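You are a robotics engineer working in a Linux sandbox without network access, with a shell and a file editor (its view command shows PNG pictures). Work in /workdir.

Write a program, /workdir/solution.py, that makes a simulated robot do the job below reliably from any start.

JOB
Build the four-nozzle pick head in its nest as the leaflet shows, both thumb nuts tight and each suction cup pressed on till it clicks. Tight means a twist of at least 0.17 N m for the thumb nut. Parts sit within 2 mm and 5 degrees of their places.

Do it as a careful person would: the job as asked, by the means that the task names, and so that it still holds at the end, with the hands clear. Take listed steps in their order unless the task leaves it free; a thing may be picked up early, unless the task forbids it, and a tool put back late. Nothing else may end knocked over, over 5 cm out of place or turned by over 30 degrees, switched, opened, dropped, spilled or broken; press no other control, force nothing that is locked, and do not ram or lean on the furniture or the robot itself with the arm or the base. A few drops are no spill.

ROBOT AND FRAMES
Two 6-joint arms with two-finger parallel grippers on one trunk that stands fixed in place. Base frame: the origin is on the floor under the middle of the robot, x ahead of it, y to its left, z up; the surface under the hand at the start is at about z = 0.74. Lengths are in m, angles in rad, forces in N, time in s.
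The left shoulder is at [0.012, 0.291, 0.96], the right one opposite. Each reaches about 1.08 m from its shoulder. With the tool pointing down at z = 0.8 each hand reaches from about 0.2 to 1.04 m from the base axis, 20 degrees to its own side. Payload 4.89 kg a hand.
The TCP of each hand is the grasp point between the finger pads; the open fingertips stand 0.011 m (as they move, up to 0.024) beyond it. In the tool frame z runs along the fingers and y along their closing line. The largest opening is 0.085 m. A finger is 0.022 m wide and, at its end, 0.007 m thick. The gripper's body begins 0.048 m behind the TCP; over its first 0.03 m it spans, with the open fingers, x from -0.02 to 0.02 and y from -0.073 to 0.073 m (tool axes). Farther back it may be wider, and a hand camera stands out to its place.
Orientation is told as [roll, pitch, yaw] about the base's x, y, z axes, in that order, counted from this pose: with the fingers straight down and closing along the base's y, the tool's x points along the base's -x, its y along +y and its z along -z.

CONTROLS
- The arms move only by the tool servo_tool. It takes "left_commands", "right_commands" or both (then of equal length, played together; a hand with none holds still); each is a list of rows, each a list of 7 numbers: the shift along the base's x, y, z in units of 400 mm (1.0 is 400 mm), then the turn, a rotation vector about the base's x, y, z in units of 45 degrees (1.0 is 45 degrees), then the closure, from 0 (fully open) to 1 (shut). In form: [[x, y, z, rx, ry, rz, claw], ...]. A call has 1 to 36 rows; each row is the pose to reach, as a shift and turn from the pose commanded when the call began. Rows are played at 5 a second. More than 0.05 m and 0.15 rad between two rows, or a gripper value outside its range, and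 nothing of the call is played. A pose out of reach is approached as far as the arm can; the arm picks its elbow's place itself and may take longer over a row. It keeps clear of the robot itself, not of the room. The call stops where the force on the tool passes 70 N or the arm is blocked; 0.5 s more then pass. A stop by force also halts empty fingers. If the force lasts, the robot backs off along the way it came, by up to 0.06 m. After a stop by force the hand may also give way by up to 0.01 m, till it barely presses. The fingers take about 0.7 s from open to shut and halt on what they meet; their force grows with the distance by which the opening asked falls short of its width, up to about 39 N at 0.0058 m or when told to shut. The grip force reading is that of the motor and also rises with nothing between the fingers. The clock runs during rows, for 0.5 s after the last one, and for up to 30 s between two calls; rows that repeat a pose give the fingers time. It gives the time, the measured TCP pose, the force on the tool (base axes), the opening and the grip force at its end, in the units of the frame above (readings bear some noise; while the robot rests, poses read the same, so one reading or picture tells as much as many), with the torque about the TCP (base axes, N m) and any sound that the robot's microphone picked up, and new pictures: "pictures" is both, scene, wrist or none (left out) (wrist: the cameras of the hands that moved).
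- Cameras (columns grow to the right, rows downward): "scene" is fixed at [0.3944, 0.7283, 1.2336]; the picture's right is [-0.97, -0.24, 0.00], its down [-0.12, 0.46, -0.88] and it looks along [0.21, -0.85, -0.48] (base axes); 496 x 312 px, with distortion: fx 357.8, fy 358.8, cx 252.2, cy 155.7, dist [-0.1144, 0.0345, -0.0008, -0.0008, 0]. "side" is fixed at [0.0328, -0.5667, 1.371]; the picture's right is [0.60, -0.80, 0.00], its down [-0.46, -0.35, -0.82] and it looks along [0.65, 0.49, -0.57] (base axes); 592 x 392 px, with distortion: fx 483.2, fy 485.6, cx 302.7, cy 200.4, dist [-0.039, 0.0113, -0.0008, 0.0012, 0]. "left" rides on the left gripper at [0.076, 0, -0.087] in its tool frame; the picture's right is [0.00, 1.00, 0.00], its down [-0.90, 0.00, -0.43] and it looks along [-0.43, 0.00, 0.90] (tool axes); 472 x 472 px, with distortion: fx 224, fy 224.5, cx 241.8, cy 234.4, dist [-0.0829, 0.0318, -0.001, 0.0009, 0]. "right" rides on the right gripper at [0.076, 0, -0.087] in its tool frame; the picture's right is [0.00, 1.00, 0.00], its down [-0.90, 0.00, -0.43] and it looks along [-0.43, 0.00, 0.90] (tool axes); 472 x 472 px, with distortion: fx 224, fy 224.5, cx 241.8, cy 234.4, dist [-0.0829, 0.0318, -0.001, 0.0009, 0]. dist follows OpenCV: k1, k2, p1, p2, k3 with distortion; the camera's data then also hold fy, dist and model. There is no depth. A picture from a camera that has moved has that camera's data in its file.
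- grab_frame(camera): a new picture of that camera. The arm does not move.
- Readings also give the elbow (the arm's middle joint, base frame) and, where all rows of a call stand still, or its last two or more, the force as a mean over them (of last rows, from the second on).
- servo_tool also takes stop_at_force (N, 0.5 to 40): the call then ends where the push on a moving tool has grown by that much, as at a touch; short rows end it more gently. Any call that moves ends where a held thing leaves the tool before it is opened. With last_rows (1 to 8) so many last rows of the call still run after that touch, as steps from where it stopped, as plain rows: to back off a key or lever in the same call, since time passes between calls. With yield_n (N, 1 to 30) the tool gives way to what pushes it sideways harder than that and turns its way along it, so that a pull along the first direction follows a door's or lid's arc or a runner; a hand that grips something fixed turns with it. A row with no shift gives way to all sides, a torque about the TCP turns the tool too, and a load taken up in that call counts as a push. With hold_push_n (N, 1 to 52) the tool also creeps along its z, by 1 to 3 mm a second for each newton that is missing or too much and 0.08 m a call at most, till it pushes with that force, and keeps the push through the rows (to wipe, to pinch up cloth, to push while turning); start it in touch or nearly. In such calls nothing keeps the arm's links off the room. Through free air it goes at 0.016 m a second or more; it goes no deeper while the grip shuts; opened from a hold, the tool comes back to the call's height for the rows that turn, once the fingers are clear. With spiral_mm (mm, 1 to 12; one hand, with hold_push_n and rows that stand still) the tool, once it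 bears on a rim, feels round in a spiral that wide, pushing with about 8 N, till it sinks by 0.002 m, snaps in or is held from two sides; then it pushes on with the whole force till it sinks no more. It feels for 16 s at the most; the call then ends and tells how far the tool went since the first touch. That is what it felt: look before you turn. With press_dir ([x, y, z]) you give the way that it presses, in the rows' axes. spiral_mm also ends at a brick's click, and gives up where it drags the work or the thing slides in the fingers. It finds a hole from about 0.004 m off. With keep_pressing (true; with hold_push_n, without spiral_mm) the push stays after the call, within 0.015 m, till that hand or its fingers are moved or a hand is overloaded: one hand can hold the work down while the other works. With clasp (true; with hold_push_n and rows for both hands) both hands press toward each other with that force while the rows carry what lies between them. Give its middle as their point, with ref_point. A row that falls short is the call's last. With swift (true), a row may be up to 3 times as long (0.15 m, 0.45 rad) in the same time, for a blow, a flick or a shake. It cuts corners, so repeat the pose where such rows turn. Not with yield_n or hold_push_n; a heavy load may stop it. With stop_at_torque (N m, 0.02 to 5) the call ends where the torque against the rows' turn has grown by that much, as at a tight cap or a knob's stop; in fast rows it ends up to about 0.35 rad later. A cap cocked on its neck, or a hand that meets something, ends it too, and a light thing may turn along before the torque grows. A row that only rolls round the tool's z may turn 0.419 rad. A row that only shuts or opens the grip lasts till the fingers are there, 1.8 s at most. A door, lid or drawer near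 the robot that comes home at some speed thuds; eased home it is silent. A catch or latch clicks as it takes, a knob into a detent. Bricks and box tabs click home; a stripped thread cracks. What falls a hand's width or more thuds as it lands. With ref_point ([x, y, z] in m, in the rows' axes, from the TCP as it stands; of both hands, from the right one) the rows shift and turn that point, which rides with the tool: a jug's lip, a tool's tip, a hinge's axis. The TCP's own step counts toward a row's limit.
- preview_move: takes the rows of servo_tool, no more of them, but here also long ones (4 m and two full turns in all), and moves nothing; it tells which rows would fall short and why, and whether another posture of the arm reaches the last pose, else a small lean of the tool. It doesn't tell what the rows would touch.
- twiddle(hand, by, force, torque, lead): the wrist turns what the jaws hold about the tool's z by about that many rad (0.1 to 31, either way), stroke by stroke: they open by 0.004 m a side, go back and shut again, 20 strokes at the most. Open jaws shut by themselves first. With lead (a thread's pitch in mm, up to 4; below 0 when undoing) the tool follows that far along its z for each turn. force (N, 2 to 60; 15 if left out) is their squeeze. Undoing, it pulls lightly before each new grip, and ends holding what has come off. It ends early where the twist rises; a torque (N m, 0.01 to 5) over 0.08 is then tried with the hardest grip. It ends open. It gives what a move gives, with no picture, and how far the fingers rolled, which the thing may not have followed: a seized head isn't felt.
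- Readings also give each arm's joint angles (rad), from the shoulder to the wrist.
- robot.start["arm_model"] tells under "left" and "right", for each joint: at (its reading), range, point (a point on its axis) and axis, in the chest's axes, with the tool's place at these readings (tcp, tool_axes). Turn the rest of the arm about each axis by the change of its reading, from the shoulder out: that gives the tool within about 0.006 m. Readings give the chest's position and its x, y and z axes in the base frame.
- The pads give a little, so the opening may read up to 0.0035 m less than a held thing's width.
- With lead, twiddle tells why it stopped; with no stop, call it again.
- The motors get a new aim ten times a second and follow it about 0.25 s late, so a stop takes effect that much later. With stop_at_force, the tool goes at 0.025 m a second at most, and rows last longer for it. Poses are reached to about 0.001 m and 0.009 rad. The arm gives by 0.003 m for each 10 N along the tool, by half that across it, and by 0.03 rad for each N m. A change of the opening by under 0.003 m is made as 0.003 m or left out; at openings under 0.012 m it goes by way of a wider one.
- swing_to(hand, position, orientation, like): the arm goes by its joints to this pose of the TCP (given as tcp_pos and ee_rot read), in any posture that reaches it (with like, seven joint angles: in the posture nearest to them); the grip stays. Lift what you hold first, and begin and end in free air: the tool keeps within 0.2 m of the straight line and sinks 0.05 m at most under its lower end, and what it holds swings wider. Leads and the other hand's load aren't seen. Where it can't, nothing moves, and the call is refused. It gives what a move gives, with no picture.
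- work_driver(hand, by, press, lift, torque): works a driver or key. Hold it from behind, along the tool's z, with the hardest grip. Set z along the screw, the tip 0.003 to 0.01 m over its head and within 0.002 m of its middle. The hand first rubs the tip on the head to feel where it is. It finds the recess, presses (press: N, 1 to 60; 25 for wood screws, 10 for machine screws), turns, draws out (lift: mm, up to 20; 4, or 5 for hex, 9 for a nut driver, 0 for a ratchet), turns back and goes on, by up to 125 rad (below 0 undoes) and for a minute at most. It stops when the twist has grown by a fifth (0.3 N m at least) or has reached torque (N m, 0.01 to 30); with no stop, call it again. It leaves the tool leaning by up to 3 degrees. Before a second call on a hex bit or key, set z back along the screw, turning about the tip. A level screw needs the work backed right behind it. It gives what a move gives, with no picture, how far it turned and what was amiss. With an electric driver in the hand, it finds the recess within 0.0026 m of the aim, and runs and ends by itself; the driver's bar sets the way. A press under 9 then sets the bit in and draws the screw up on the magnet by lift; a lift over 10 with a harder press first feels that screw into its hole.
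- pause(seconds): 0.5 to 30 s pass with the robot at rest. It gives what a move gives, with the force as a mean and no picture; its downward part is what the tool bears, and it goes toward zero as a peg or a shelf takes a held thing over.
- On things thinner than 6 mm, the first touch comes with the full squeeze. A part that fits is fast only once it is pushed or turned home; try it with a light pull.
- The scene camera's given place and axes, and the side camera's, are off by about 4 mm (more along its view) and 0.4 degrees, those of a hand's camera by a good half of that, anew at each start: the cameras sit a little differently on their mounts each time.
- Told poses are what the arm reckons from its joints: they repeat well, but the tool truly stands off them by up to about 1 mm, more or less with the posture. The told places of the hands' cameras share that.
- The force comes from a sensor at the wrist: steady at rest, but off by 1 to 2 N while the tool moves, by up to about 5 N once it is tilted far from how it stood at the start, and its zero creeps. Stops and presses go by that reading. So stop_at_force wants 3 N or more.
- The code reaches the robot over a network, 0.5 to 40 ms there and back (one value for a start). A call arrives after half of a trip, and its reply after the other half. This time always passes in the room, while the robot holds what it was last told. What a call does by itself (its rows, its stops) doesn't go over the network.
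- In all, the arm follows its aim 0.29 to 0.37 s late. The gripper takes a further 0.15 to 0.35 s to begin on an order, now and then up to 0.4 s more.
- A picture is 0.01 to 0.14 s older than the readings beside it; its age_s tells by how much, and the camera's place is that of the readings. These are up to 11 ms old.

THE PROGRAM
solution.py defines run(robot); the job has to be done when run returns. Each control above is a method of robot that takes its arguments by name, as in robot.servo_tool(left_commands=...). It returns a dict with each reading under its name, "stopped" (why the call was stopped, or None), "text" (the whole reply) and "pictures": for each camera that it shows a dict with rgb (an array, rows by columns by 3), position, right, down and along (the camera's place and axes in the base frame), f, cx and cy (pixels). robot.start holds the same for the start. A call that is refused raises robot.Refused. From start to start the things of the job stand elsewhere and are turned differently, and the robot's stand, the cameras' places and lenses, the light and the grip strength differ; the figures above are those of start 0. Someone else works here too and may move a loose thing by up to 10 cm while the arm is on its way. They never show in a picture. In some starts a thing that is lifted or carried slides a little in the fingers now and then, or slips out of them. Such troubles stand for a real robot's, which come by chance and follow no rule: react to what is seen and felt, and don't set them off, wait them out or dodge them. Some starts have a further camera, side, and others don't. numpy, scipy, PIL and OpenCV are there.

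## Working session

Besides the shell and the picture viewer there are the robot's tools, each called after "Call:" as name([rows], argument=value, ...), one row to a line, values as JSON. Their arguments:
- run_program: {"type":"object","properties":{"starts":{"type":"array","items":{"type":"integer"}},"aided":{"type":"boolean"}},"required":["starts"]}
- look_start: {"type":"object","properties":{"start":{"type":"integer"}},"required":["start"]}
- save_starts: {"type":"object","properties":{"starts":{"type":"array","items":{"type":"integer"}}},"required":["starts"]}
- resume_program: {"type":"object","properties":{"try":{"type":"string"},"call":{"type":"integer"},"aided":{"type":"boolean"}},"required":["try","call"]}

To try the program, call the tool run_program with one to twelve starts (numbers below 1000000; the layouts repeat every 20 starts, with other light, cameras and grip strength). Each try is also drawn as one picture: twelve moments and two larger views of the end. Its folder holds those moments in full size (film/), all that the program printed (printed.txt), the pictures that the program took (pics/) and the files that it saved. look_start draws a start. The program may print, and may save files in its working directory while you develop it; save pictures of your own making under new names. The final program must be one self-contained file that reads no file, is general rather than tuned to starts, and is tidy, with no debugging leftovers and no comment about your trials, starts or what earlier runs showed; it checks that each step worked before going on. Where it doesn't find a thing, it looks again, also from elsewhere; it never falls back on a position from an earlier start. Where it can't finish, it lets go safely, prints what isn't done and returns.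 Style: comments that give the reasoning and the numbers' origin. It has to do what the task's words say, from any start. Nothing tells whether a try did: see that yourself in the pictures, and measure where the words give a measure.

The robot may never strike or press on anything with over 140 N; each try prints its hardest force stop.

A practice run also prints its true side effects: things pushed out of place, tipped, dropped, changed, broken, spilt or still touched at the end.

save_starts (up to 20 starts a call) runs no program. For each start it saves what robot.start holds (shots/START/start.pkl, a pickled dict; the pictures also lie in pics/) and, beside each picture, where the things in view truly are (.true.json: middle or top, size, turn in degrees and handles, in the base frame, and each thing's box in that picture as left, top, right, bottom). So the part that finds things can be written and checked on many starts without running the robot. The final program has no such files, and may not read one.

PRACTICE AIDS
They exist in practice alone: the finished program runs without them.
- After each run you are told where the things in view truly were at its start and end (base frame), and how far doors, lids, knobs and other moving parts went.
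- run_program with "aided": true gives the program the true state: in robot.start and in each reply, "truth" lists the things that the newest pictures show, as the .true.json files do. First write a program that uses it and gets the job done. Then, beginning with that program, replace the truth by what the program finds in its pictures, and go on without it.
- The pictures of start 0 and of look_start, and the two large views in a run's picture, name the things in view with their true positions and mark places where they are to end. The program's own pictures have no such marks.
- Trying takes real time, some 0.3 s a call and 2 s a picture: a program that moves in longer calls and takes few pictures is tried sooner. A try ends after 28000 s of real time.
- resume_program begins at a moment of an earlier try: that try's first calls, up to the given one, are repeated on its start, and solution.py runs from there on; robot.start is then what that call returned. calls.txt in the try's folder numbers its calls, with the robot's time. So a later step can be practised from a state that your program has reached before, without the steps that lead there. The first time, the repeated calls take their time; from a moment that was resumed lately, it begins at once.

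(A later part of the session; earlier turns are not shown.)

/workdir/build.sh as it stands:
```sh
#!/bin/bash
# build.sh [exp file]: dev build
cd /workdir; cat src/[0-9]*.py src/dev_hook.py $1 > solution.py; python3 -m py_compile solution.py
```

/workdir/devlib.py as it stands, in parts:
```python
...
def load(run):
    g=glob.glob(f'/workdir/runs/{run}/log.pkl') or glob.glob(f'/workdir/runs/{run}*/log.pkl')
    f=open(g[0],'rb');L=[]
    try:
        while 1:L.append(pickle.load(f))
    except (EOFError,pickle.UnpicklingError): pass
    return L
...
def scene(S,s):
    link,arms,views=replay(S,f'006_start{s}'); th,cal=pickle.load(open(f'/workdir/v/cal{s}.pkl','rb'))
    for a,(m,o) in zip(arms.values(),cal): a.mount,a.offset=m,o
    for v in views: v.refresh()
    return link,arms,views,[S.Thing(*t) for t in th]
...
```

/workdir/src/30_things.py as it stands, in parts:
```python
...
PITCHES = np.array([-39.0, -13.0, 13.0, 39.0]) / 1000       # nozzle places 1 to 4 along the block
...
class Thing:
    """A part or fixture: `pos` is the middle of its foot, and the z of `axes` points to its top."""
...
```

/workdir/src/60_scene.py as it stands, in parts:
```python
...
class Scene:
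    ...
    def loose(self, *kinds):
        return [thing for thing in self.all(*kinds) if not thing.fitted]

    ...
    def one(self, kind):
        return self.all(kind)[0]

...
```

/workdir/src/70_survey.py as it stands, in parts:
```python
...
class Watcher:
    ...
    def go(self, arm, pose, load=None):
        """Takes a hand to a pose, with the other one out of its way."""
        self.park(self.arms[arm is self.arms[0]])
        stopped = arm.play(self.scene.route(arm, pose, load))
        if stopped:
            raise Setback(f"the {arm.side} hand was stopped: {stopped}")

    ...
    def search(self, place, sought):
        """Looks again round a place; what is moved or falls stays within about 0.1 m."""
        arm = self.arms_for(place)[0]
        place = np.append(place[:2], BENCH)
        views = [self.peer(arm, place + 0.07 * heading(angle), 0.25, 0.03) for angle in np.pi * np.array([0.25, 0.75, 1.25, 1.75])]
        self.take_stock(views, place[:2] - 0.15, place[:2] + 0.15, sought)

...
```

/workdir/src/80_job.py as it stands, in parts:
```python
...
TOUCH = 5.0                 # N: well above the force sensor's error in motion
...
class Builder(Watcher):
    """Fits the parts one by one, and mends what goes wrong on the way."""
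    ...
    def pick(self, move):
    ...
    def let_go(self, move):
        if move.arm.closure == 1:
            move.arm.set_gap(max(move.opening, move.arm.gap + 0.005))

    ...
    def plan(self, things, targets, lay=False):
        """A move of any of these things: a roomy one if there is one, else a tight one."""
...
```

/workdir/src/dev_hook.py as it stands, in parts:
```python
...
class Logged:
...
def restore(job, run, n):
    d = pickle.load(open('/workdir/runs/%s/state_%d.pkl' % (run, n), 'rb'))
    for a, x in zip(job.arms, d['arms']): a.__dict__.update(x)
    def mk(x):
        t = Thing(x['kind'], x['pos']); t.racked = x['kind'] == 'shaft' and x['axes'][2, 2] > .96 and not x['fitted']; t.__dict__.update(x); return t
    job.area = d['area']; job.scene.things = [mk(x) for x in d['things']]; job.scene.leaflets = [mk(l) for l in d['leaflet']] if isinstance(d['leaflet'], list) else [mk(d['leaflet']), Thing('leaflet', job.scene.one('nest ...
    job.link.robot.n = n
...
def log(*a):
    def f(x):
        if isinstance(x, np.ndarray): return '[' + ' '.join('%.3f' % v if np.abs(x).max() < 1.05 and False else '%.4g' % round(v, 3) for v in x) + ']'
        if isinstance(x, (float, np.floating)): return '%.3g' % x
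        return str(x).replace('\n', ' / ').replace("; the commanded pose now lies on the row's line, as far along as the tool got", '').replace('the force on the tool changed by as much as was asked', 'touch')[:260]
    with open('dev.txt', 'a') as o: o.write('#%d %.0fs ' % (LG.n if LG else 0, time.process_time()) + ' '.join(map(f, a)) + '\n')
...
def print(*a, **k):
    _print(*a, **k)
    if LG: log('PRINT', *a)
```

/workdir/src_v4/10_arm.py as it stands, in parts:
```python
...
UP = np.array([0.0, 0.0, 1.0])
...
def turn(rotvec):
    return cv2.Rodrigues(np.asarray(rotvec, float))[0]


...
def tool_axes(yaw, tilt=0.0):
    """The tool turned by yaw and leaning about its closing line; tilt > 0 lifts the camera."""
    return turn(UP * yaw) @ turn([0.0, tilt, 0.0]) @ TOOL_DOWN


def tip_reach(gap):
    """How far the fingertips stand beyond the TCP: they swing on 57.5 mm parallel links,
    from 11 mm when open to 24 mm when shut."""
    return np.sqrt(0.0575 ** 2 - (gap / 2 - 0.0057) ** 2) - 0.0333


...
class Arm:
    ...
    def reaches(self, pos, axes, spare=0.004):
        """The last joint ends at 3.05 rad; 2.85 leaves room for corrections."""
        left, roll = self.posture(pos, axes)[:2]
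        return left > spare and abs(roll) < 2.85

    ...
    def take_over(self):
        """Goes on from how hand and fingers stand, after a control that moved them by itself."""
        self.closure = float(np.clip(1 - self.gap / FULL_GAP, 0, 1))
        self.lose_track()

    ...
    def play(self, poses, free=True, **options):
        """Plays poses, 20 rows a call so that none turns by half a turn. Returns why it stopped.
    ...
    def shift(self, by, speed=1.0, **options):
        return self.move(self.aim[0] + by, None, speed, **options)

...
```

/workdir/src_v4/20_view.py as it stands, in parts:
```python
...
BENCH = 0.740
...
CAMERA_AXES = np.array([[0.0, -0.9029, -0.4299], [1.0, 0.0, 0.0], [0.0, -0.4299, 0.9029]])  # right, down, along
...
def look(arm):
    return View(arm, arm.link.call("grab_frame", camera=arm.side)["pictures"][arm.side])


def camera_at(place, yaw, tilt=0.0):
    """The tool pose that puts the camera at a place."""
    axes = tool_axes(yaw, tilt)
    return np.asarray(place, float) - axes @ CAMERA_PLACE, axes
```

```bash
cd /workdir && awk '/STEP 5 /,/STEP 9 /' runs/020_start2005/dev.txt | cut -c1-200; cat devlib.py t36.py pc.py
```

```text
#114 17s ==== STEP 5 shaft 114
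#114 17s SLIDE shaft -4.39 5.53
#117 17s hover shaft left [0 0 0] 0.425
#119 17s grip shaft [-0.298 -0.11 0.425] 8.1
#121 17s tap 0 [0.375 -0.156 27.06] [0.2 -0.2 1.6] stopped in row 1 (left hand): touch
#122 17s tap 3 [-0.625 0.344 27.16] [-0.1 -0.2 0.9] stopped in row 4 (left hand): touch
#123 17s tap -3 [0.775 -0.456 5.464] [-0.1 -0.6 1.6] stopped in row 4 (left hand): touch
#126 17s follow [0.352 0.377 0]
#128 18s seated shaft [0.65 0.53 0.44 0.4 0.36 0.33 0.31 0.23 0.17 0.16]
#128 18s ==== STEP 6 shaft 128
#131 18s hover shaft left [0 0 0] 0.488
#133 18s grip shaft [-0.428 -0.272 -0.104] 8.1
#135 18s tap 0 [-0.011 -0.249 0] [0.2 -0.5 1.2] stopped in row 1 (left hand): touch
#138 18s follow [-0.128 -0.083 0]
#140 18s seated shaft [0.69 0.58 0.46 0.41 0.31 0.28 0.24 0.16 0.18 0.11]
#140 18s ==== STEP 7 shaft 140
#140 18s SLIDE shaft 5.8 5.02
#143 18s hover shaft left [0 0 0] 0.512
#145 18s grip shaft [-0.058 0.295 0.374] 8.1
#147 18s tap 0 [-0.156 0.064 26.59] [0.3 -0.5 1.7] stopped in row 1 (left hand): touch
#148 18s tap 3 [0.644 1.564 26.59] [0.1 -0.8 1] stopped in row 4 (left hand): touch
#149 18s tap -3 [-0.356 -1.336 25.89] [0.2 -0.7 1] stopped in row 4 (left hand): touch
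#150 18s tap 5 [0.244 1.764 26.69] [-0.2 -0.5 0.6] stopped in row 4 (left hand): touch
#151 18s tap -5 [0.144 -2.036 13.09] [-0.2 -0.4 0.7] stopped in row 5 (left hand): touch
#152 18s tap 1.5 [-0.656 0.864 25.39] [-0.6 -0.1 0.4] stopped in row 4 (left hand): touch
#153 18s tap -1.5 [0.344 -0.536 13.29] [-0.4 -1.1 0.5] stopped in row 4 (left hand): touch
#154 18s tap 7 [0.144 1.564 26.09] [0.1 -0.8 0.4] stopped in row 4 (left hand): touch
#155 18s tap -7 [0.044 -2.236 23.09] [0.1 -1.6 1.1] stopped in row 6 (left hand): touch
#156 18s tap 4 [0.144 2.064 26.09] [-0.3 -0.8 0.9] stopped in row 5 (left hand): touch
#157 18s tap -4 [-0.556 -1.636 12.89] [0.2 -0.6 1.1] stopped in row 4 (left hand): touch
#158 18s tap 0 [0.144 0.564 13.09] [-0.2 -0.8 -0.3] stopped in row 4 (left hand): touch
#159 18s tap 0 [1.244 -0.836 12.49] [-0.5 -1.1 0.7] stopped in row 4 (left hand): touch
#160 18s tap 0 [-0.256 -0.136 12.49] [0 -1.4 1] stopped in row 4 (left hand): touch
#161 18s tap 0 [1.044 1.064 12.89] [0.6 -1.5 0.8] stopped in row 4 (left hand): touch
#162 18s tap 0 [-1.556 -0.236 12.59] [0.4 -0.3 0.8] stopped in row 4 (left hand): touch
#163 18s tap 0 [0.244 0.164 12.59] [-0.1 -0.9 1.2] stopped in row 4 (left hand): touch
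#164 18s tap 0 [0.044 -0.236 12.39] [0.2 -1.3 0.6] stopped in row 4 (left hand): touch
#164 18s PRINT the shaft did not go home; trying again
#166 19s tap 0 [0.642 -0.524 15.79] [-0.3 -0.4 0.4] stopped in row 1 (left hand): touch
#167 19s tap 3 [-0.458 0.776 15.99] [-0.1 -0.9 1.2] stopped in row 4 (left hand): touch
#168 19s tap -3 [-0.058 -0.524 13.49] [0 -0.3 0.5] stopped in row 4 (left hand): touch
#169 19s tap 5 [-0.258 1.276 15.59] [-0.2 -0.5 0.6] stopped in row 4 (left hand): touch
#170 19s tap -5 [0.542 -0.824 11.89] [0.3 0.1 -0.2] stopped in row 5 (left hand): touch
#171 19s tap 1.5 [0.142 -0.124 12.19] [0 -0.4 -0.1] stopped in row 4 (left hand): touch
#172 19s tap -1.5 [-0.058 -0.324 9.894] [0.2 -0.2 -0.2] stopped in row 4 (left hand): touch
#173 19s tap 7 [0.142 2.076 10.49] [0 -0.4 -0.8] stopped in row 5 (left hand): touch
#174 19s tap -7 [-0.158 -2.024 -0.606] [0.3 -0.1 0.4] stopped in row 6 (left hand): touch
#177 19s placed shaft [0.663 0.13 0.744] 0.518
#180 19s hover shaft left [0 0 0] 0.538
#182 19s grip shaft [-0.258 0.131 -0.204] 0
#183 19s PRINT the fingers missed the shaft; trying again
#195 21s hover shaft left [0 0 0] 0.565
#197 21s grip shaft [0.313 0.435 -0.204] 8.1
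#199 21s tap 0 [0.244 -0.015 -0.1] [-0.2 -0.4 1.5] stopped in row 1 (left hand): touch
#202 21s follow [0.254 0.427 0]
#204 21s seated shaft [0.74 0.6 0.49 0.42 0.33 0.29 0.23 0.17 0.15 0.13]
#204 21s ==== STEP 8 shaft 204
#208 22s inspect shaft [0.69 -0.008 0.777] [0.136 -0.973 0.184] 0.334
#216 44s PRINT there was no room to take the shaft; trying again
#220 44s inspect shaft [0.685 -0.031 0.794] [-0.168 -0.865 -0.473] 0.355
#220 47s SHOVE shaft [0.679 -0.06 0.778] [0.676 -0.105 0.8] [0.67 -0.011 0.8]
#235 63s PRINT there was no room to take the shaft; trying again
#239 64s inspect shaft [0.694 -0.076 0.774] [0 0 1] 0.469
#243 64s inspect shaft [0.713 -0.04 0.774] [0 0 1] 0.419
#248 64s inspect shaft [0.692 -0.025 0.774] [0 0 1] 0.52
#251 66s hover shaft left [0.176 -0.09 0] 0.309
#253 66s grip shaft [-0.091 -0.172 -0.179] 0
#254 66s PRINT the fingers missed the shaft; trying again
#266 80s inspect shaft [0.685 -0.09 0.792] [-0.173 0.87 -0.461] 0.356
#266 82s SHOVE shaft [0.679 -0.062 0.777] [0.67 -0.106 0.799] [0.672 -0.082 0.799]
#281 95s PRINT there was no room to take the shaft; trying again
#285 95s inspect shaft [0.675 -0.013 0.761] [0.004 -1 0] 0.216
#289 96s inspect shaft [0.675 -0.026 0.761] [-0.012 -1 0] 0.13
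#293 97s inspect shaft [0.674 -0.008 0.761] [0.012 -1 0] 0.264
#324 130s inspect shaft [0.708 -0.032 0.774] [0 0 1] 0.258
#328 130s inspect shaft [0.695 -0.017 0.774] [0 0 1] 0.387
#333 131s inspect shaft [0.692 -0.062 0.774] [0 0 1] 0.356
#337 131s inspect shaft [0.708 -0.071 0.786] [0 0 1] 0.404
#341 131s inspect shaft [0.694 -0.068 0.774] [0 0 1] 0.4
#346 132s inspect shaft [0.701 -0.101 0.786] [0 0 1] 0.337
#351 132s inspect shaft [0.684 -0.163 0.75] [0 0 1] 0.257
#355 132s inspect shaft [0.676 -0.086 0.75] [0 0 1] 0.463
#360 132s inspect shaft [0.911 -0.073 0.74] [0 0 1] 0.41
#364 133s inspect shaft [0.707 -0.076 0.786] [0 0 1] 0.476
#368 133s inspect shaft [0.575 -0.089 0.74] [0 0 1] 0.29
#398 153s inspect shaft [0.704 -0.106 0.793] [0.038 0.996 0.079] 0.341
#403 153s inspect shaft [0.702 -0.045 0.795] [0.077 -0.986 -0.148] 0.437
#434 173s inspect shaft [0.676 -0.11 0.762] [-0.02 1 -0] 0.375
#434 173s ASIDE shaft [0.676 -0.11 0.762] [-0.02 1 -0] -> [0.566 -0.043 0.748] [-0.02 1 -0]
#437 173s hover shaft right [0.204 -0.349 0] 0.0978
#437 173s PRINT the shaft is not where it was; trying again
#449 186s inspect shaft [0.675 -0.111 0.761] [0.002 1 -0] 0.318
#451 186s PRINT Not fitted: shaft, sleeve, sleeve, bar, nut, nut, black cup, black cup, blue cup, blue cup
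#451 186s cpu 186
import pickle,numpy as np,cv2,glob,json,types,os
def load(run):
    g=glob.glob(f'/workdir/runs/{run}/log.pkl') or glob.glob(f'/workdir/runs/{run}*/log.pkl')
    f=open(g[0],'rb');L=[]
    try:
        while 1:L.append(pickle.load(f))
    except (EOFError,pickle.UnpicklingError): pass
    return L
def lib():
    m=types.ModuleType('sol')
    for f in sorted(glob.glob('/workdir/src/[0-9]*.py')): exec(compile(open(f).read(),f,'exec'),m.__dict__)
    return m
def replay(S,run,upto=None):
    """-> link, arms, views rebuilt from a log"""
    L=load(run); rob=types.SimpleNamespace(start=L[0][2]); link=S.Link(rob)
    arms={s:S.Arm(link,s) for s in('left','right')}; views=[]
    for i,(n,kw,o) in enumerate(L[1:upto],1):
        if 'clock' in o: link.reply=o
        if n=='grab_frame' and kw['camera'] in arms:
            v=S.View(arms[kw['camera']],o['pictures'][kw['camera']]); v.call=i; views.append(v)
    for v in views: v.refresh()
    return link,arms,views
def truth(s):
    th={}
    for f in glob.glob(f'/workdir/shots/{s%20}/pics/*.true.json'):
        for t in json.load(open(f))['things']: th[(t['name'],tuple(t['centre']))]=t
    return [th[k] for k in sorted(th)]
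def tile(ims,cols):
    h=max(i.shape[0] for i in ims);w=max(i.shape[1] for i in ims)
    ims=[i if i.ndim==3 else np.dstack([i]*3) for i in ims]
    ims=[cv2.copyMakeBorder(np.clip(i,0,255).astype('u1'),0,h-i.shape[0]+2,0,w-i.shape[1]+2,0) for i in ims]
    while len(ims)%cols: ims.append(np.zeros_like(ims[0]))
    return np.vstack([np.hstack(ims[i:i+cols]) for i in range(0,len(ims),cols)])
def save(name,rgb): cv2.imwrite('/workdir/v/'+name,np.clip(rgb,0,255).astype('u1')[...,::-1])
np.set_printoptions(suppress=True,linewidth=170,precision=4)
def scene(S,s):
    link,arms,views=replay(S,f'006_start{s}'); th,cal=pickle.load(open(f'/workdir/v/cal{s}.pkl','rb'))
    for a,(m,o) in zip(arms.values(),cal): a.mount,a.offset=m,o
    for v in views: v.refresh()
    return link,arms,views,[S.Thing(*t) for t in th]
def crop(S,v,c,h=0.03,n=200,things=()):
    u=v.project(c); k=v.scale(c)*h*2/n
    M=np.array([[k,0,u[0]-k*n/2],[0,k,u[1]-k*n/2]])
    im=cv2.warpAffine(v.rgb.astype('f4'),M,(n,n),flags=cv2.INTER_CUBIC|cv2.WARP_INVERSE_MAP); im=np.clip(im*150/np.median(v.rgb[...,1][v.clear>0]),0,255).astype('u1').copy()
    for t in things:
        for p in (v.project(t.outline(v)[0])-u)/k+n/2: cv2.circle(im,(int(p[0]*16),int(p[1]*16)),12,(0,255,0),-1,cv2.LINE_AA,4)
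    return im
def at(S,run,call):
    """job as it was at the last saved state before call, plus view(c) for the log's pictures"""
    L=load(run); d=f'/workdir/runs/{run}'
    n=max(k for k in (int(f.split('_')[-1][:-4]) for f in glob.glob(d+'/state_*.pkl')) if k<=call)
    st=pickle.load(open(f'{d}/state_{n}.pkl','rb')); S.log=lambda *a:None; S.keep=lambda j:0
    job=S.Builder(types.SimpleNamespace(start=L[0][2]))
    for a,x in zip(job.arms,st['arms']): a.__dict__.update(x)
    def mk(x):
        t=S.Thing(x['kind'],x['pos']); t.racked=x['kind']=='shaft' and x['axes'][2,2]>.96 and not x['fitted']; t.__dict__.update(x); return t
    job.area=st['area']; job.scene.things=[mk(x) for x in st['things']]; job.scene.leaflets=[mk(l) for l in st['leaflet']] if isinstance(st['leaflet'],list) else [mk(st['leaflet']),S.Thing('leaflet',job.scene.one('nest').pos+[.19,-.72,0],S.turn(S.UP*-np.pi/2))]; job.scene.strange=st['strange']
    def view(c):
        k=c
        while 'clock' not in L[k][2]: k-=1
        job.link.reply=L[k][2]; cam=L[c][1]['camera']; v=S.View(job.arms[cam=='right'],L[c][2]['pictures'][cam]); v.call=c; return v
    def views(lo,hi): return [view(c) for c in range(lo,min(hi+1,len(L))) if L[c][0]=='grab_frame']
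    return job,views,L
class Rob:
    def __init__(s,run):
        s.f=open(f'/workdir/runs/{run}/log.pkl','rb'); s.start=pickle.load(s.f)[2]
    def __getattr__(s,n):
        def f(**kw):
            m,k,o=pickle.load(s.f); assert m==n,(m,n); return o
        return f
def surveyed(S,run):
    """job after calibration (before the parts are sought) and the survey's views"""
    S.log=lambda *a:None; job=S.Builder(Rob(run)); got=[]
    class Stop(Exception): pass
    def ts(views,*a): got.append(views); raise Stop
    job.take_stock=ts
    try: job.survey()
    except Stop: pass
    del job.take_stock
    return job,got[0]
def save_case(name,job,views,**extra):
    d=dict(things=[dict(t.__dict__,views=[]) for t in job.scene.things],leaflet=[l.__dict__ for l in job.scene.leaflets],strange=job.scene.strange,area=job.area,
           arms=[{k:v for k,v in a.__dict__.items() if k!='link'} for a in job.arms],start={k:v for k,v in job.link.robot.start.items() if k not in('pictures','truth')},
           views=[dict({k:x for k,x in v.__dict__.items() if k not in('arm','logs')},clear=v.clear.astype('u1')) for v in views],extra=extra)
    pickle.dump(d,open(f'/workdir/cases/{name}.pkl','wb'))
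def case(S,name):
    st=pickle.load(open(f'/workdir/cases/{name}.pkl','rb')); S.log=lambda *a:None
    job=S.Builder(types.SimpleNamespace(start=st['start']))
    for a,x in zip(job.arms,st['arms']): a.__dict__.update(x)
    def mk(x):
        t=S.Thing(x['kind'],x['pos']); t.racked=x['kind']=='shaft' and x['axes'][2,2]>.96 and not x['fitted']; t.__dict__.update(x); return t
    job.area=st['area']; job.scene.things=[mk(x) for x in st['things']]; job.scene.leaflets=[mk(l) for l in st['leaflet']] if isinstance(st['leaflet'],list) else [mk(st['leaflet']),S.Thing('leaflet',job.scene.one('nest').pos+[.19,-.72,0],S.turn(S.UP*-np.pi/2))]; job.scene.strange=st['strange']
    vs=[]
    for x in st['views']:
        v=S.View.__new__(S.View); v.__dict__.update(x); v.clear=v.clear.astype('f4'); v.read_colours(); vs.append(v)
    return job,vs,st['extra']
def cases(pat): return sorted(os.path.basename(f)[:-4] for f in glob.glob(f'/workdir/cases/{pat}.pkl'))
from devlib import *
import sys
L=load(sys.argv[1]); ims=[]
for c in map(int,sys.argv[3:]):
    o=L[c][2]; cam=L[c][1]['camera']; im=np.ascontiguousarray(o['pictures'][cam]['rgb']).copy()
    cv2.putText(im,str(c),(4,20),0,0.7,(255,255,0),2); ims.append(im)
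save('a.png',tile(ims,int(sys.argv[2])))
# pc.py half n cols  run:lo-hi:x,y,z ...  -> v/a.png crops round a point
from devlib import *
import sys
S=lib(); ims=[]
for a in sys.argv[4:]:
    run,r,p=a.split(':'); lo,hi=map(int,r.split('-')); job,views,L=at(S,run,lo); p=np.array(list(map(float,p.split(','))))
    for v in views(lo,hi):
        if v.sees(p) or lo==hi:
            im=crop(S,v,p,float(sys.argv[1]),int(sys.argv[2])); cv2.putText(im,'%s %d'%(run[9:],v.call),(4,14),0,0.45,(255,255,0),1); ims.append(im)
    del L
save('a.png',tile(ims,int(sys.argv[3])))
```

```bash
cd /workdir && cat t32.py; ls runs | tr '\n' ' '; cat > t41.py <<'EOF'
import re,glob
# all placements whose first tap was not home, in runs without simulated slides
for f in sorted(glob.glob('runs/*/dev.txt')):
    s=int(re.findall(r'start(\d+)',f)[0])
    if 2000<=s<3000: continue
    kind=None; taps=[]
    def flush():
        if taps and (len(taps)>1 or abs(taps[0])>1.2): print(f[5:-8],kind,' '.join('%.1f'%t for t in taps))
    for l in open(f):
        m=re.search(r's grip ([a-z ]+) \[',l)
        if m: flush(); kind=m.group(1); taps=[]
        m=re.search(r's tap (?:[-\d.]+ )?\[(\S+) (\S+) (\S+)\]',l)
        if m: taps.append(float(m.group(3)))
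    flush()
EOF
python3 t41.py | grep -v -E "cup| nut" 
```

```text
import re,glob,sys
# all first taps: height above seat, by kind
for f in sorted(sum([glob.glob('/workdir/runs/%s*/dev.txt'%a) for a in sys.argv[1:]],[])):
    out=[];kind=None;n=0;aside=''
    for l in open(f):
        if 'ASIDE' in l: aside='*'
        m=re.match(r'#(\d+) (?:\d+s )?hover (.*?) (?:left|right)',l)
        if m: kind=m[2];n=0;out.append(aside+kind[:3]+':');aside=''
        m=re.match(r'#(\d+) (?:\d+s )?tap \[\s*(\S+)\s+(\S+)\s+(\S+?)\s*\]',l)
        if m and kind:
            if n<4: out[-1]+=('%.0f'%float(m[4]) if n==0 else ',%.0f'%float(m[4]))
            if n==1: out[-1]='#'+m[1]+out[-1]
            n+=1
        if 'PRINT' in l and out:
            out[-1]+='S' if 'sabot' in l else 'D' if 'left the tool' in l or 'slipped' in l else 'H' if 'go home' in l else 'P' if 'plain' in l else 'M' if 'not where' in l else '?' if 'again' in l else ''; n=9
    print(f.split('/')[3][1:],' '.join(out).replace('-0','0'))
002_start0 003_start0 004_start0 005_start0 006_start0 006_start1 006_start11 006_start14 006_start15 006_start16 006_start2 006_start3 006_start4 006_start5 006_start6 006_start8 007_start9 008_start9 009_start9 010_start9 011_start9 012_start9 013_start0 013_start1 013_start15 013_start9 014_start1009 014_start1011 014_start1012 014_start1017 014_start1018 014_start1019 014_start22 014_start27 014_start30 014_start33 014_start35 014_start36 015_start41 015_start44 015_start47 015_start52 015_start56 015_start57 015_start58 015_start65 016_start103 016_start104 016_start105 016_start106 016_start108 016_start1107 016_start1110 016_start1113 016_start1116 016_start114 017_start1116 018_start1110 019_start103 019_start104 019_start106 019_start108 019_start1107 019_start1110 019_start1116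 019_start2005 019_start2014 019_start2017 020_start107 020_start1102 020_start1107 020_start1115 020_start2001 020_start2005 020_start2008 020_start2010 020_start2013 020_start2016 014_start1011 None -0.2 -0.2 -0.1 0.7 0.2 -0.0 0.1 -0.1 39.3 39.1 38.9 -0.1 0.6 0.0 -0.3
014_start1012 None -0.1 2.4 -0.3 -0.0 -0.2 -0.1 0.0 0.0 -0.2 -0.1
014_start1019 None 0.0 -0.1 -0.1 -0.0 -0.2 -0.4 0.1
014_start22 None 3.0 0.4 0.3 -0.1 -2.1 0.6 0.1 0.1 0.2 0.4 0.0 0.3 -0.2 0.5 6.2 6.4 6.8 1.8 7.1 6.6 6.9
014_start33 None -0.5 0.0 -0.4 0.1 0.1 -0.0 -0.2 0.1 0.0 0.0 -0.1 0.1 0.6 6.3 6.4 7.3 6.8 7.1 6.8
014_start35 None 3.4 2.9 -0.1 -0.1 -0.7 0.3 11.8 -0.2 11.9 -0.2 -0.5 0.1 -0.1 -0.3 -0.5 0.1 0.5 6.5 -0.3 6.3 7.0 7.3 7.0
016_start103 shaft 60.4 64.3 64.1 64.3 43.0 43.3 43.3 43.3 43.3 43.3 43.3 43.3 43.3 43.3 43.6 43.5 12.2 12.1 12.0 12.0 12.2 11.8 12.2 11.7 12.1 11.7 12.0 11.9 11.9 11.8 11.7 11.9 12.1 12.0 12.0 11.8 12.1 12.1 12.0 12.0 12.2 11.7 11.9 12.0 11.7 12.0 11.9 12.0 11.7 11.6 11.8 11.5 11.5 11.4 11.5 11.4 11.4 11.1 10.7 10.9 10.9 10.6 10.6 10.1 10.2 10.2 10.0 10.0 9.9 9.5 9.5 9.4 9.3 9.1 8.4 -2.5
016_start104 shaft 18.8 17.2 11.5 14.5 11.5 14.8 11.5 14.2 11.4 14.1 16.6 11.2 11.6 14.4 18.3 19.4 10.3 10.0 9.8 9.9 9.7 9.9 9.8 9.6 9.8 9.2 8.5 8.7 8.4 8.5 8.1 7.7 7.4
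016_start104 shaft 43.6 43.5 43.7 43.4 43.5 43.7 43.6 43.5 43.7 43.5 43.5 43.3 43.3 43.5 43.7 43.5 12.7 12.6 12.8 12.7 12.5 12.4 12.5 12.4 12.6 12.6 12.7 12.6 12.6 12.5 12.5 12.6 12.4 12.4 12.6 12.6 12.4 12.5 12.7 12.6 12.7 12.5 12.7 12.6 12.5 12.3 12.1 12.6 12.4 12.4 12.4 12.5 12.5 12.4 12.6 12.3 12.3 12.5 12.6 12.8 12.8 12.6 12.4 12.5 12.6 12.6 12.5 12.4 12.5 12.4 12.7 12.3 12.4 12.5 12.7 12.6 12.3 12.6 12.3 12.5 12.7 12.6 12.5 12.5 12.7 12.5 12.6 12.5 12.4 12.7 12.4 12.5 12.7 12.6 12.4 12.6
016_start105 shaft 43.2 43.3 43.3 43.3 43.1 43.3 43.2 43.2 43.2 43.2 43.2 43.0 43.0 43.4 43.4 43.5 12.3 12.4 12.4 12.3 12.2 12.4 12.5 12.1 12.4 12.2 12.4 12.5 12.3 12.2 12.0 12.0 12.0 12.3 12.3 12.5 12.5 12.2 12.5 12.1 12.2 12.2 12.5 12.2 12.3 12.4 12.2 12.1 12.3 12.3 12.2 12.5 12.3 12.0 12.1 12.2 12.0 12.1 12.2 12.2 12.3 12.2 12.1 12.3 12.3 12.2 12.1 12.1 12.0 12.1 12.1 12.1 12.1 12.4 11.8 12.1 12.2 11.8 11.9 11.6 11.4 11.7 11.8 11.6 11.6 11.5 11.6 11.5 11.0 10.9 11.1 10.6 10.5 10.7 10.2 10.0 9.4 9.6 9.4 9.3 8.9 8.6 8.2 8.1 7.6
016_start105 shaft 64.0 42.6 43.0 43.1 42.8 42.8 42.9 42.8 43.0 43.3 43.1 42.7 42.7 42.9 43.2 43.3 12.0 11.8 12.1 12.0 11.9 12.2 12.3 -1.9
016_start106 block 3.1
016_start106 shaft 4.5
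016_start106 shaft 64.1 64.0 63.9 64.0 64.2 64.0 64.1 64.0 63.7 64.1 64.1 42.9 42.7 42.8 43.0 43.2 12.1 12.1 12.2 12.2 12.1 12.0 12.1 12.0 12.0 12.0 12.1 11.8 11.9 12.2 11.8 11.9 11.9 11.9 12.0 11.8 12.0 11.8 12.0 11.7 12.1 12.1 12.0 12.0 12.1 12.0 11.4 11.8 11.8 11.7 11.7 11.9 11.8 11.7 11.8 11.7 11.7 11.7 11.8 11.9 12.0 11.8 11.8 11.6 11.9 11.8 11.8 12.0 12.1 11.9 11.9 11.7 11.7 11.9 11.9 12.0 11.9 11.9 11.7 11.6 11.8 11.9 11.7 11.8 11.7 11.8 12.0 11.5 11.8 11.7 12.1 11.8 11.9 11.8 11.9 11.6 12.0 11.9 11.9 12.0 12.0 11.9 11.7 11.9 12.0 11.9 12.1 11.9 12.1 12.1 11.9 11.7 12.0 11.8 12.1 11.9 12.1 12.2 12.0 11.9 12.0 12.0 12.0 11.8 12.0 11.9 11.6 11.8 11.7 11.8 11.8 12.1 12.1 11.7 11.8 11.8 11.8 12.0 11.8 11.9 11.9 12.0 11.8 12.1
016_start108 bush 11.4 -0.2
016_start108 shaft 43.6 43.1 43.2 43.4 43.3 43.5 43.3 43.5 43.3 43.5 43.3 42.9 43.1 43.3 43.5 43.6 12.4 12.4 12.4 12.3 12.4 12.0 12.4 12.1 12.3 12.3 12.5 12.4 12.5 12.3 12.3 12.1 12.3 12.3 12.5 12.3 12.4 12.1 12.2 12.3 12.4 12.4 12.3 12.4 12.4 12.3 12.2 12.1 12.3 12.3 12.2 12.4 12.4 12.0 12.2 11.9 12.1 12.1 12.3 12.4 12.3 12.1 11.6 12.2 12.2 12.1 12.2 12.2 12.4 12.1 12.2 12.2 12.2 12.2 12.3 12.4 12.3 12.3 12.0 12.2 12.1 12.1 12.3 12.2 12.2 12.1 12.2 12.1 12.1 12.2 12.3 12.1 12.1 12.2 11.8 12.2 12.1 12.3 12.1 12.2 12.1 12.1 12.1 12.1 12.1 12.2 12.1 12.2 12.1 12.2 11.8 12.0 12.3 12.4 12.2 12.4 12.3 11.9 12.2 12.0 12.0 12.0 12.0 12.0 12.1 12.1 11.8 12.1 12.0 12.2 12.1 12.1 11.9 12.0 11.7 11.8 11.6 12.1 12.0 12.3 11.9 11.9 12.0 12.2
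016_start1107 block 5.4 5.1 5.0 4.5 4.3 3.8 3.6 5.4 5.0 3.4 5.6 3.6 3.5 6.2 4.7 7.0 3.3
016_start1107 block 12.0
016_start1107 block 5.8 5.0 3.8 3.3
016_start1107 block 3.9 3.9 4.7 3.9 4.0 3.8 3.7 3.8 3.7 4.3 3.8 4.0 3.8 5.9 4.0 7.9 1.9
016_start1107 block 5.4 4.9 4.7 4.0 3.4 3.4 3.7 3.4 3.4 3.4 3.3
016_start1107 bush 16.5 4.6
016_start1107 bush 4.8
016_start1107 bush 4.4
016_start1107 bush 1.4
016_start1107 bush 4.5
016_start1107 bush 1.8
016_start1107 bush 4.5
016_start1107 bush 1.5
016_start1107 bush 4.4
016_start1107 bush 1.8
016_start1107 bush 4.8
016_start1107 bush 1.8
016_start1107 bush 4.8
016_start1110 block 2.6
016_start1110 shaft 24.2 24.1 24.0 24.0 24.2 23.7 23.7 23.6 23.3 10.6 10.1 9.8 8.9 8.5 7.9
016_start1110 shaft 36.5 36.4 36.5 36.4 36.0 36.9 36.1 36.5 36.4 36.3 35.9 35.7 36.0 36.0 36.4 35.6 14.2 14.1 14.0 14.2 14.2 14.0 14.0 13.7 13.6 13.5 13.7 13.7 13.8 13.4 13.2 13.4 13.4 13.3 13.3 13.3 13.4 13.2 13.1 13.1 13.2 13.2 13.3 13.3 13.3 13.2 13.0 13.1 13.0 12.9 13.1 13.1 13.0 13.0 12.8 12.7 13.1 12.8 13.2 12.9 12.9 12.8 12.9 12.8 12.9 12.9 12.9 12.9 13.0 12.8 13.0 12.7 12.8 13.1 13.0 12.9 13.0 13.0 12.5 12.8 12.9 12.8 13.0 13.1 12.8 12.7 12.9 12.9 12.9 12.9 13.1 12.8 12.8 12.9 12.6 13.0 12.7 13.0 12.7 12.9 12.8 12.7 12.8 12.9 12.7 12.7 12.8 13.0 12.9 13.0 12.7 12.7 13.0 12.9 12.9 13.1 12.8 12.6 12.7 12.7 12.8 12.9 13.0 12.7 13.0 13.0 12.6 12.7
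016_start1113 block 12.3 12.1 12.1 12.1 11.9 12.2 11.9 12.0 12.0
016_start1116 shaft 28.0 27.8 27.8 27.9 26.6 26.1 14.3 13.7 14.0 13.8 14.2 14.1 14.0 13.6 12.8 12.9 16.5 15.6 15.2 15.0 14.1 3.3
016_start1116 shaft 11.9 11.8 11.8 11.9 11.8 11.8 11.7 11.7 11.9 11.9 11.6 11.7 11.6 11.8 11.6 11.8 11.7 11.8 11.8 11.7 11.8 11.7 11.9 11.6 11.8 11.7 11.8 11.7 11.7 11.9 11.7 11.9 11.8 11.8 11.8 11.7 11.7 11.7 11.7 11.7 11.8 11.8 11.7 11.7 11.7 11.7 11.7 11.8 11.7 11.8 11.6 11.8 11.7 11.8 11.9 11.8 11.7 11.8 11.8 11.8 11.7 11.8 11.8 11.9 11.8 11.8 11.7 11.7 11.7 11.7 11.5 11.8 11.8 11.7 11.9 11.8 11.8 11.7 11.9 11.8 11.8 11.9 11.8 11.8 11.7 11.7 11.6 11.7 11.7 11.6 11.5 11.5 11.7 12.1 11.8 11.8 11.8 11.8 11.9 11.7 11.8 11.8 11.8 11.9 11.8 11.8 11.8 11.8 11.9 11.6 11.5 11.7
016_start114 bush 12.4 12.0 12.8 12.0 11.9 12.2 0.0
016_start114 shaft 21.1 20.6 20.1 19.8 19.1 19.3 19.0 19.3 18.9 18.8 19.1 18.9 19.1 20.8 23.6 19.2 25.0 24.4 24.1 23.3 22.6 22.3 21.7 19.1 17.4 13.4 -1.9
016_start114 shaft 42.0 42.3 42.3 42.2 42.0 42.3 42.1 42.3 42.2 42.2 42.1 42.0 41.8 42.1 42.5 42.5 11.3 11.3 11.4 11.2 11.2 11.1 11.0 11.0 10.9 10.9 11.4 11.6 11.2 11.4 11.2 11.3 11.5 11.4 11.1 11.3 11.3 11.4 11.5 11.1 11.4 11.2 11.4 11.3 11.3 11.1 11.1 11.3 11.3 11.3 11.5 11.3 11.3 11.3 11.3 11.3 11.3 11.4 11.3 11.3 11.5 11.4 11.3 11.1 11.4 11.4 11.3 11.6 11.3 11.1 11.4 11.1 11.5 11.1 11.4 11.5 11.4 11.4 11.3 11.3 11.3 11.3 11.2 11.3 11.2 11.4 11.1 -2.4
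019_start103 bush 12.1 10.8
019_start103 bush 11.7 -0.3
019_start1107 bar 10.2
019_start1110 shaft 1.7
020_start107 bush 11.7 -0.1
020_start1102 shaft 5.2
020_start1107 bar 3.2
020_start1115 sleeve 38.9 -0.1
```

```bash
cd /workdir && cat exp9.py; python3 - <<'EOF'
from devlib import *
L=load('020_start2001')
for c in (274,275,278): print(L[c][1]); print(L[c][2]['text']); print([k for k in L[c][2]])
EOF
grep -h "seated shaft" runs/019*/dev.txt runs/020*/dev.txt runs/015*/dev.txt | sed 's/.*\[//' | awk '{print $1, $7}' | sort | tr '\n' ';'
```

```text
def run(robot):
    job = Builder(Logged(robot)); start = int(re.findall(r'start(\d+)', os.getcwd())[0])
    restore(job, '016_start%d' % start, {1116: 155, 1110: 131}[start])
    L, R = job.arms
    for a in job.arms: a.take_over()
    L.closure = 1.0
    v = look(L); log('own', L.pos, L.gap)
    p = L.pos - UP * 0.03
    yaw = 0.35; tilt = -0.7; ax = tool_axes(yaw, tilt); along = ax @ CAMERA_AXES[:, 2]
    pose = camera_at(p - along * 0.22, yaw, tilt)
    log('pose', pose[0], R.reaches(*pose))
    R.move(pose[0] + [-0.08, -0.05, 0.03], pose[1]); R.move(*pose); look(R)
    print('done')
{'left_commands': [[-0.00010530036245903762, 0.00011297782925420225, -0.09741194047832219, 0.0002546474568305735, 4.820252023838828e-07, -7.913526479697128e-05, 1.0]], 'stop_at_force': 5.0}
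clock: 462.6
left_tcp_pos: [0.6056, 0.0004, 0.8595]
left_ee_rot: [0.0, 0.002, 1.573]
left_contact_force: [-0.1, -0.7, 1.1]
left_wrist_torque: [0.03, -0.04, 0.01]
left_finger_gap: 0.008
left_gripper_force: 24.3
left_joint angles: [0.459, 0.607, 0.0, 1.522, 2.131, 1.569, 2.032]
left_elbow: [0.274, 0.3062, 1.309]
right_tcp_pos: [0.3601, -0.5599, 0.9796]
right_ee_rot: [0.0, -0.002, 0.0]
right_contact_force: [-0.6, -0.3, 0.1]
right_wrist_torque: [0.06, -0.1, -0.01]
right_finger_gap: 0.026
right_gripper_force: 0.0
right_joint angles: [-0.853, -0.405, 0.0, 2.313, 1.908, 1.569, -0.853]
right_elbow: [-0.045, -0.2888, 1.3511]
left joints allow a turn about the tool's z of: [5.061, -0.873]
chest position: [-0.0002, 0.0001, 0.96]
chest axes: [[1.0, 0.0, 0.0], [0.0, 1.0, 0.0], [0.0, 0.0, 1.0]]
stopped in row 1 (left hand): the force on the tool changed by as much as was asked; the commanded pose now lies on the row's line, as far along as the tool got
['stopped', 'text', 'clock', 'left_tcp_pos', 'left_ee_rot', 'left_contact_force', 'left_wrist_torque', 'left_finger_gap', 'left_gripper_force', 'left_joint angles', 'left_elbow', 'right_tcp_pos', 'right_ee_rot', 'right_contact_force', 'right_wrist_torque', 'right_finger_gap', 'right_gripper_force', 'right_joint angles', 'right_elbow', "left joints allow a turn about the tool's z of", 'chest position', 'chest axes', 'stopped in row 1 (left hand)', 'pictures']
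{'left_commands': [[0.0, 0.0, 0.009440297608389325, 0.0, 0.0, 0.0, 1.0], [-0.0015298869854615815, 0.003204495836525486, 0.009440297608389325, -0.06641193247100416, -0.00010706610633601787, -7.911918719508094e-05, 1.0], [-0.0015298869854615815, 0.003204495836525486, 0.009440297608389325, -0.06641193247100416, -0.00010706610633601787, -7.911918719508094e-05, 1.0], [-0.0015298869854615815, 0.003204495836525486, -0.07816387792425022, -0.06641193247100416, -0.00010706610633601787, -7.911918719508094e-05, 1.0]], 'stop_at_force': 5.0}
clock: 464.4
left_tcp_pos: [0.6045, 0.002, 0.8596]
left_ee_rot: [-0.002, 0.049, 1.573]
left_contact_force: [-0.2, -0.8, 0.8]
left_wrist_torque: [0.03, -0.06, 0.0]
left_finger_gap: 0.008
left_gripper_force: 24.1
left_joint angles: [0.443, 0.592, 0.0, 1.557, 2.171, 1.527, 2.016]
left_elbow: [0.2709, 0.312, 1.313]
right_tcp_pos: [0.3601, -0.5599, 0.9796]
right_ee_rot: [0.0, -0.002, 0.0]
right_contact_force: [-0.4, 0.1, -0.1]
right_wrist_torque: [0.0, -0.07, 0.0]
right_finger_gap: 0.026
right_gripper_force: 0.0
right_joint angles: [-0.853, -0.405, 0.0, 2.313, 1.908, 1.569, -0.853]
right_elbow: [-0.045, -0.2888, 1.3511]
left joints allow a turn about the tool's z of: [5.061, -1.047]
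chest position: [-0.0002, 0.0001, 0.96]
chest axes: [[1.0, 0.0, 0.0], [0.0, 1.0, 0.0], [0.0, 0.0, 1.0]]
stopped in row 4 (left hand): the force on the tool changed by as much as was asked; the commanded pose now lies on the row's line, as far along as the tool got
['stopped', 'text', 'clock', 'left_tcp_pos', 'left_ee_rot', 'left_contact_force', 'left_wrist_torque', 'left_finger_gap', 'left_gripper_force', 'left_joint angles', 'left_elbow', 'right_tcp_pos', 'right_ee_rot', 'right_contact_force', 'right_wrist_torque', 'right_finger_gap', 'right_gripper_force', 'right_joint angles', 'right_elbow', "left joints allow a turn about the tool's z of", 'chest position', 'chest axes', 'stopped in row 4 (left hand)', 'pictures']
{'left_commands': [[0.0, 0.0, 0.01019029760838952, 0.0, 0.0, 0.0, 1.0], [0.00011457220741029062, -0.00412691101542331, 0.01019029760838952, 0.10903340679635565, -0.0011078876679482684, 0.00023765215129520622, 1.0], [0.00022914441482058123, -0.00825382203084662, 0.01019029760838952, 0.2180665011918675, -0.00224584595548708, 0.00047654392183497625, 1.0], [0.00022914441482058123, -0.00825382203084662, 0.01019029760838952, 0.2180665011918675, -0.0022458459554870838, 0.00047654392183497566, 1.0], [0.00022914441482058123, -0.00825382203084662, -0.07738523678006148, 0.2180665011918675, -0.0022458459554870838, 0.00047654392183497566, 1.0]], 'stop_at_force': 5.0}
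clock: 470.4
left_tcp_pos: [0.605, -0.001, 0.8457]
left_ee_rot: [0.0, -0.084, 1.572]
left_contact_force: [-0.6, -1.5, 0.3]
left_wrist_torque: [0.04, -0.08, 0.01]
left_finger_gap: 0.008
left_gripper_force: 24.1
left_joint angles: [0.489, 0.648, 0.0, 1.484, 2.091, 1.644, 2.063]
left_elbow: [0.2828, 0.294, 1.2991]
right_tcp_pos: [0.3601, -0.5598, 0.9796]
right_ee_rot: [0.0, -0.002, 0.0]
right_contact_force: [-0.7, 0.0, 0.0]
right_wrist_torque: [0.02, -0.11, -0.03]
right_finger_gap: 0.026
right_gripper_force: 0.1
right_joint angles: [-0.853, -0.405, 0.0, 2.313, 1.906, 1.569, -0.853]
right_elbow: [-0.0449, -0.289, 1.3511]
left joints allow a turn about the tool's z of: [5.061, -0.873]
chest position: [-0.0002, 0.0001, 0.96]
chest axes: [[1.0, 0.0, 0.0], [0.0, 1.0, 0.0], [0.0, 0.0, 1.0]]
stopped in row 5 (left hand): the force on the tool changed by as much as was asked; the commanded pose now lies on the row's line, as far along as the tool got
['stopped', 'text', 'clock', 'left_tcp_pos', 'left_ee_rot', 'left_contact_force', 'left_wrist_torque', 'left_finger_gap', 'left_gripper_force', 'left_joint angles', 'left_elbow', 'right_tcp_pos', 'right_ee_rot', 'right_contact_force', 'right_wrist_torque', 'right_finger_gap', 'right_gripper_force', 'right_joint angles', 'right_elbow', "left joints allow a turn about the tool's z of", 'chest position', 'chest axes', 'stopped in row 5 (left hand)', 'pictures']
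0.17 0.1;0.2 0.14;0.21 0.11;0.22 0.12;0.22 0.13;0.22 0.15;0.26 0.2;0.29 0.15;0.44 0.31;0.45 0.37;0.52 0.25;0.53 0.26;0.54 0.21;0.55 0.21;0.55 0.29;0.57 0.31;0.58 0.2;0.59 0.19;0.59 0.23;0.59 0.25;0.6 0.19;0.6 0.25;0.6 0.25;0.6 0.27;0.6 0.29;0.61 0.24;0.61 0.29;0.61 0.3;0.61 0.35;0.62 0.26;0.63 0.22;0.64 0.2;0.64 0.22;0.64 0.27;0.64 0.31;0.64 0.32;0.64 0.46;0.65 0.26;0.65 0.29;0.65 0.31;0.65 0.34;0.66 0.25;0.66 0.26;0.66 0.29;0.66 0.32;0.67 0.23;0.67 0.25;0.67 0.25;0.67 0.26;0.67 0.27;0.68 0.25;0.68 0.26;0.68 0.27;0.68 0.28;0.68 0.29;0.68 0.3;0.68 0.33;0.68 0.34;0.69 0.22;0.69 0.23;0.69 0.24;0.69 0.34;0.7 0.24;0.7 0.29;0.7 0.3;0.7 0.32;0.7 0.42;0.71 0.25;0.71 0.25;0.71 0.27;0.71 0.27;0.72 0.23;0.72 0.25;0.72 0.32;0.72 0.33;0.73 0.26;0.73 0.32;0.73 0.34;0.74 0.23;0.74 0.26;0.74 0.31;0.74 0.32;0.74 0.36;0.75 0.3;0.76 0.25;0.76 0.28;
```

```bash
cd /workdir && python3 pc.py 0.06 330 4 020_start2001:266-266:0.605,0.027,0.80 020_start2001:293-293:0.605,0.027,0.80 020_start2010:218-218:0.605,-0.03,0.80 020_start2010:236-236:0.605,-0.03,0.80 020_start2010:190-190:0.605,-0.03,0.80 020_start2005:203-203:0.705,-0.06,0.80 ; python3 - <<'EOF'
from devlib import *
for r,cs in (('020_start2001',range(262,268)),('020_start2010',range(214,220))):
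    L=load(r); print([(c,L[c][0]) for c in cs]); del L
EOF
```

```text
[(262, 'servo_tool'), (263, 'servo_tool'), (264, 'servo_tool'), (265, 'grab_frame'), (266, 'servo_tool'), (267, 'grab_frame')]
[(214, 'servo_tool'), (215, 'servo_tool'), (216, 'servo_tool'), (217, 'grab_frame'), (218, 'servo_tool'), (219, 'grab_frame')]Traceback (most recent call last):
  File "/workdir/pc.py", line 11, in <module>
    save('a.png',tile(ims,int(sys.argv[3])))
                 ~~~~^^^^^^^^^^^^^^^^^^^^^^
  File "/workdir/devlib.py", line 29, in tile
    h=max(i.shape[0] for i in ims);w=max(i.shape[1] for i in ims)
ValueError: max() iterable argument is empty
```

```bash
cd /workdir && python3 pc.py 0.06 330 4 020_start2001:265-267:0.605,0.027,0.80 020_start2001:292-294:0.605,0.027,0.80 020_start2010:217-219:0.605,-0.03,0.80 020_start2010:189-191:0.605,-0.03,0.80
```

```text
(no output)
```

View /workdir/v/a.png

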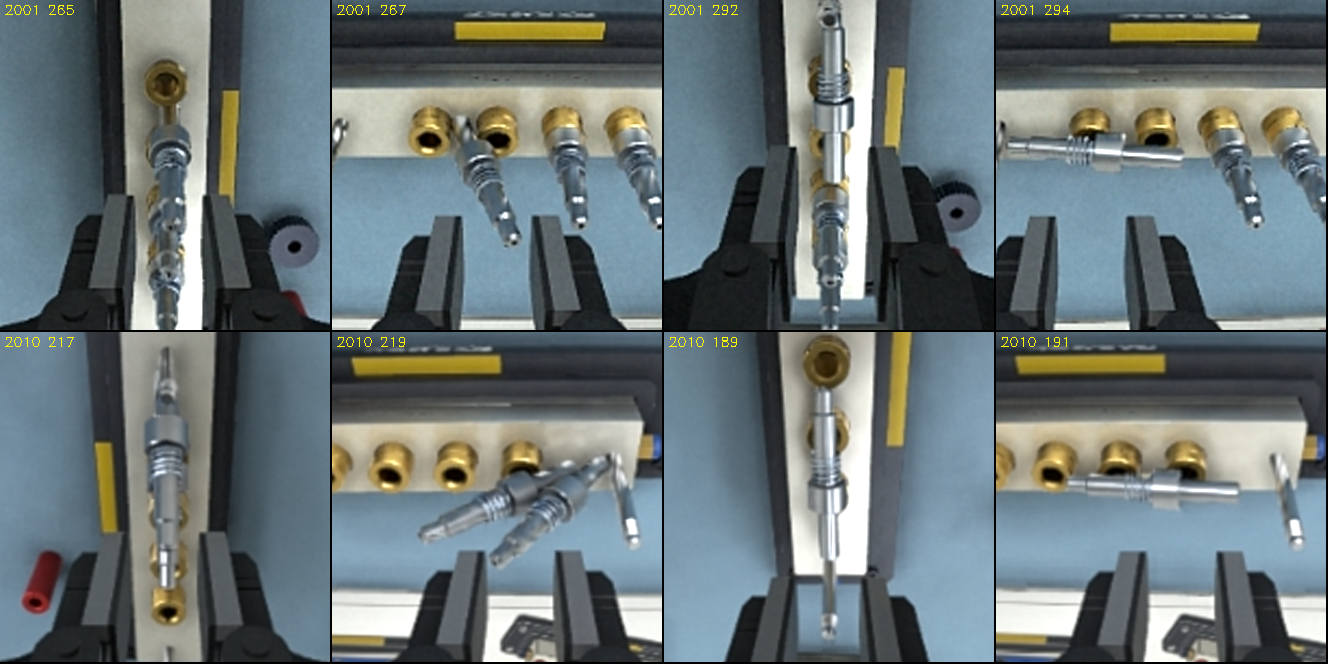

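```bash
cd /workdir && cp -r src src_v5 && cat > exp10.py <<'EOF'
def slid(move, deg, s):
    pos, axes = move.grip; th = np.radians(deg)
    P = UP * (tip_reach(move.width) - .005); new = axes @ turn([0, th, 0.])
    move.grip = (pos + axes @ P - new @ P + UP * s, new)
def run(robot):
    job = Builder(Logged(robot)); restore(job, '020_start2005', 114)
    L, R = job.arms
    for a in job.arms: a.take_over()
    nest, block = job.scene.one('nest'), job.scene.one('block')
    goal = Thing('shaft', block.pos + nest.axes @ [PITCHES[1], 0, 0.014], nest.axes, fitted=True)
    for k, (deg, step) in enumerate(((3, .001), (3, .03), (-5, .001), (-5, .03))):
        move = job.plan(job.scene.loose('shaft'), [goal]); slid(move, deg, 0.003); job.pick(move); arm = move.arm
        seat, axes = move.release
        job.go(arm, (seat + UP * 0.034, axes), move.load)
        p = goal.pos + UP * 0.035
        yaw = 0.0; tilt = -0.75; ax = tool_axes(yaw, tilt); along = ax @ CAMERA_AXES[:, 2]
        pose = camera_at(p - along * 0.24 + [0, -0.01, 0], yaw, tilt)
        log('pose', pose[0], R.reaches(*pose), arm.side)
        R.move(pose[0] + [-0.08, -0.15, 0.05], pose[1]); R.move(*pose); look(R)
        for _ in range(2):
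            n = max(1, int(0.016 / step))
            arm.play([(seat + UP * z, axes) for z in np.linspace(0.032, 0.016, n + 1)[1:]] if step < .01 else [(seat - UP * .005, axes)], free=False, stop_at_force=3.0 if step < .01 else TOUCH)
            log('tap', deg, step, (arm.pos - seat) * 1000, arm.force, job.link.reply['clock'])
            look(R); arm.move(seat + UP * 0.033, axes)
        R.move(pose[0] + [-0.08, -0.15, 0.05], pose[1])
        # stand it on the bench
        spot = np.array([0.48 + 0.0 * k, 0.0 + 0.09 * k, BENCH])
        job.go(arm, (seat - goal.pos + spot + UP * 0.02, axes), move.load)
        arm.play([(seat - goal.pos + spot + UP * z, axes) for z in np.linspace(0.012, -0.004, 17)], free=False, stop_at_force=3.0)
        job.let_go(move); arm.shift(UP * 0.06); look(arm)
    print('done')
EOF
./build.sh exp10.py
```

```text
(no output)
```

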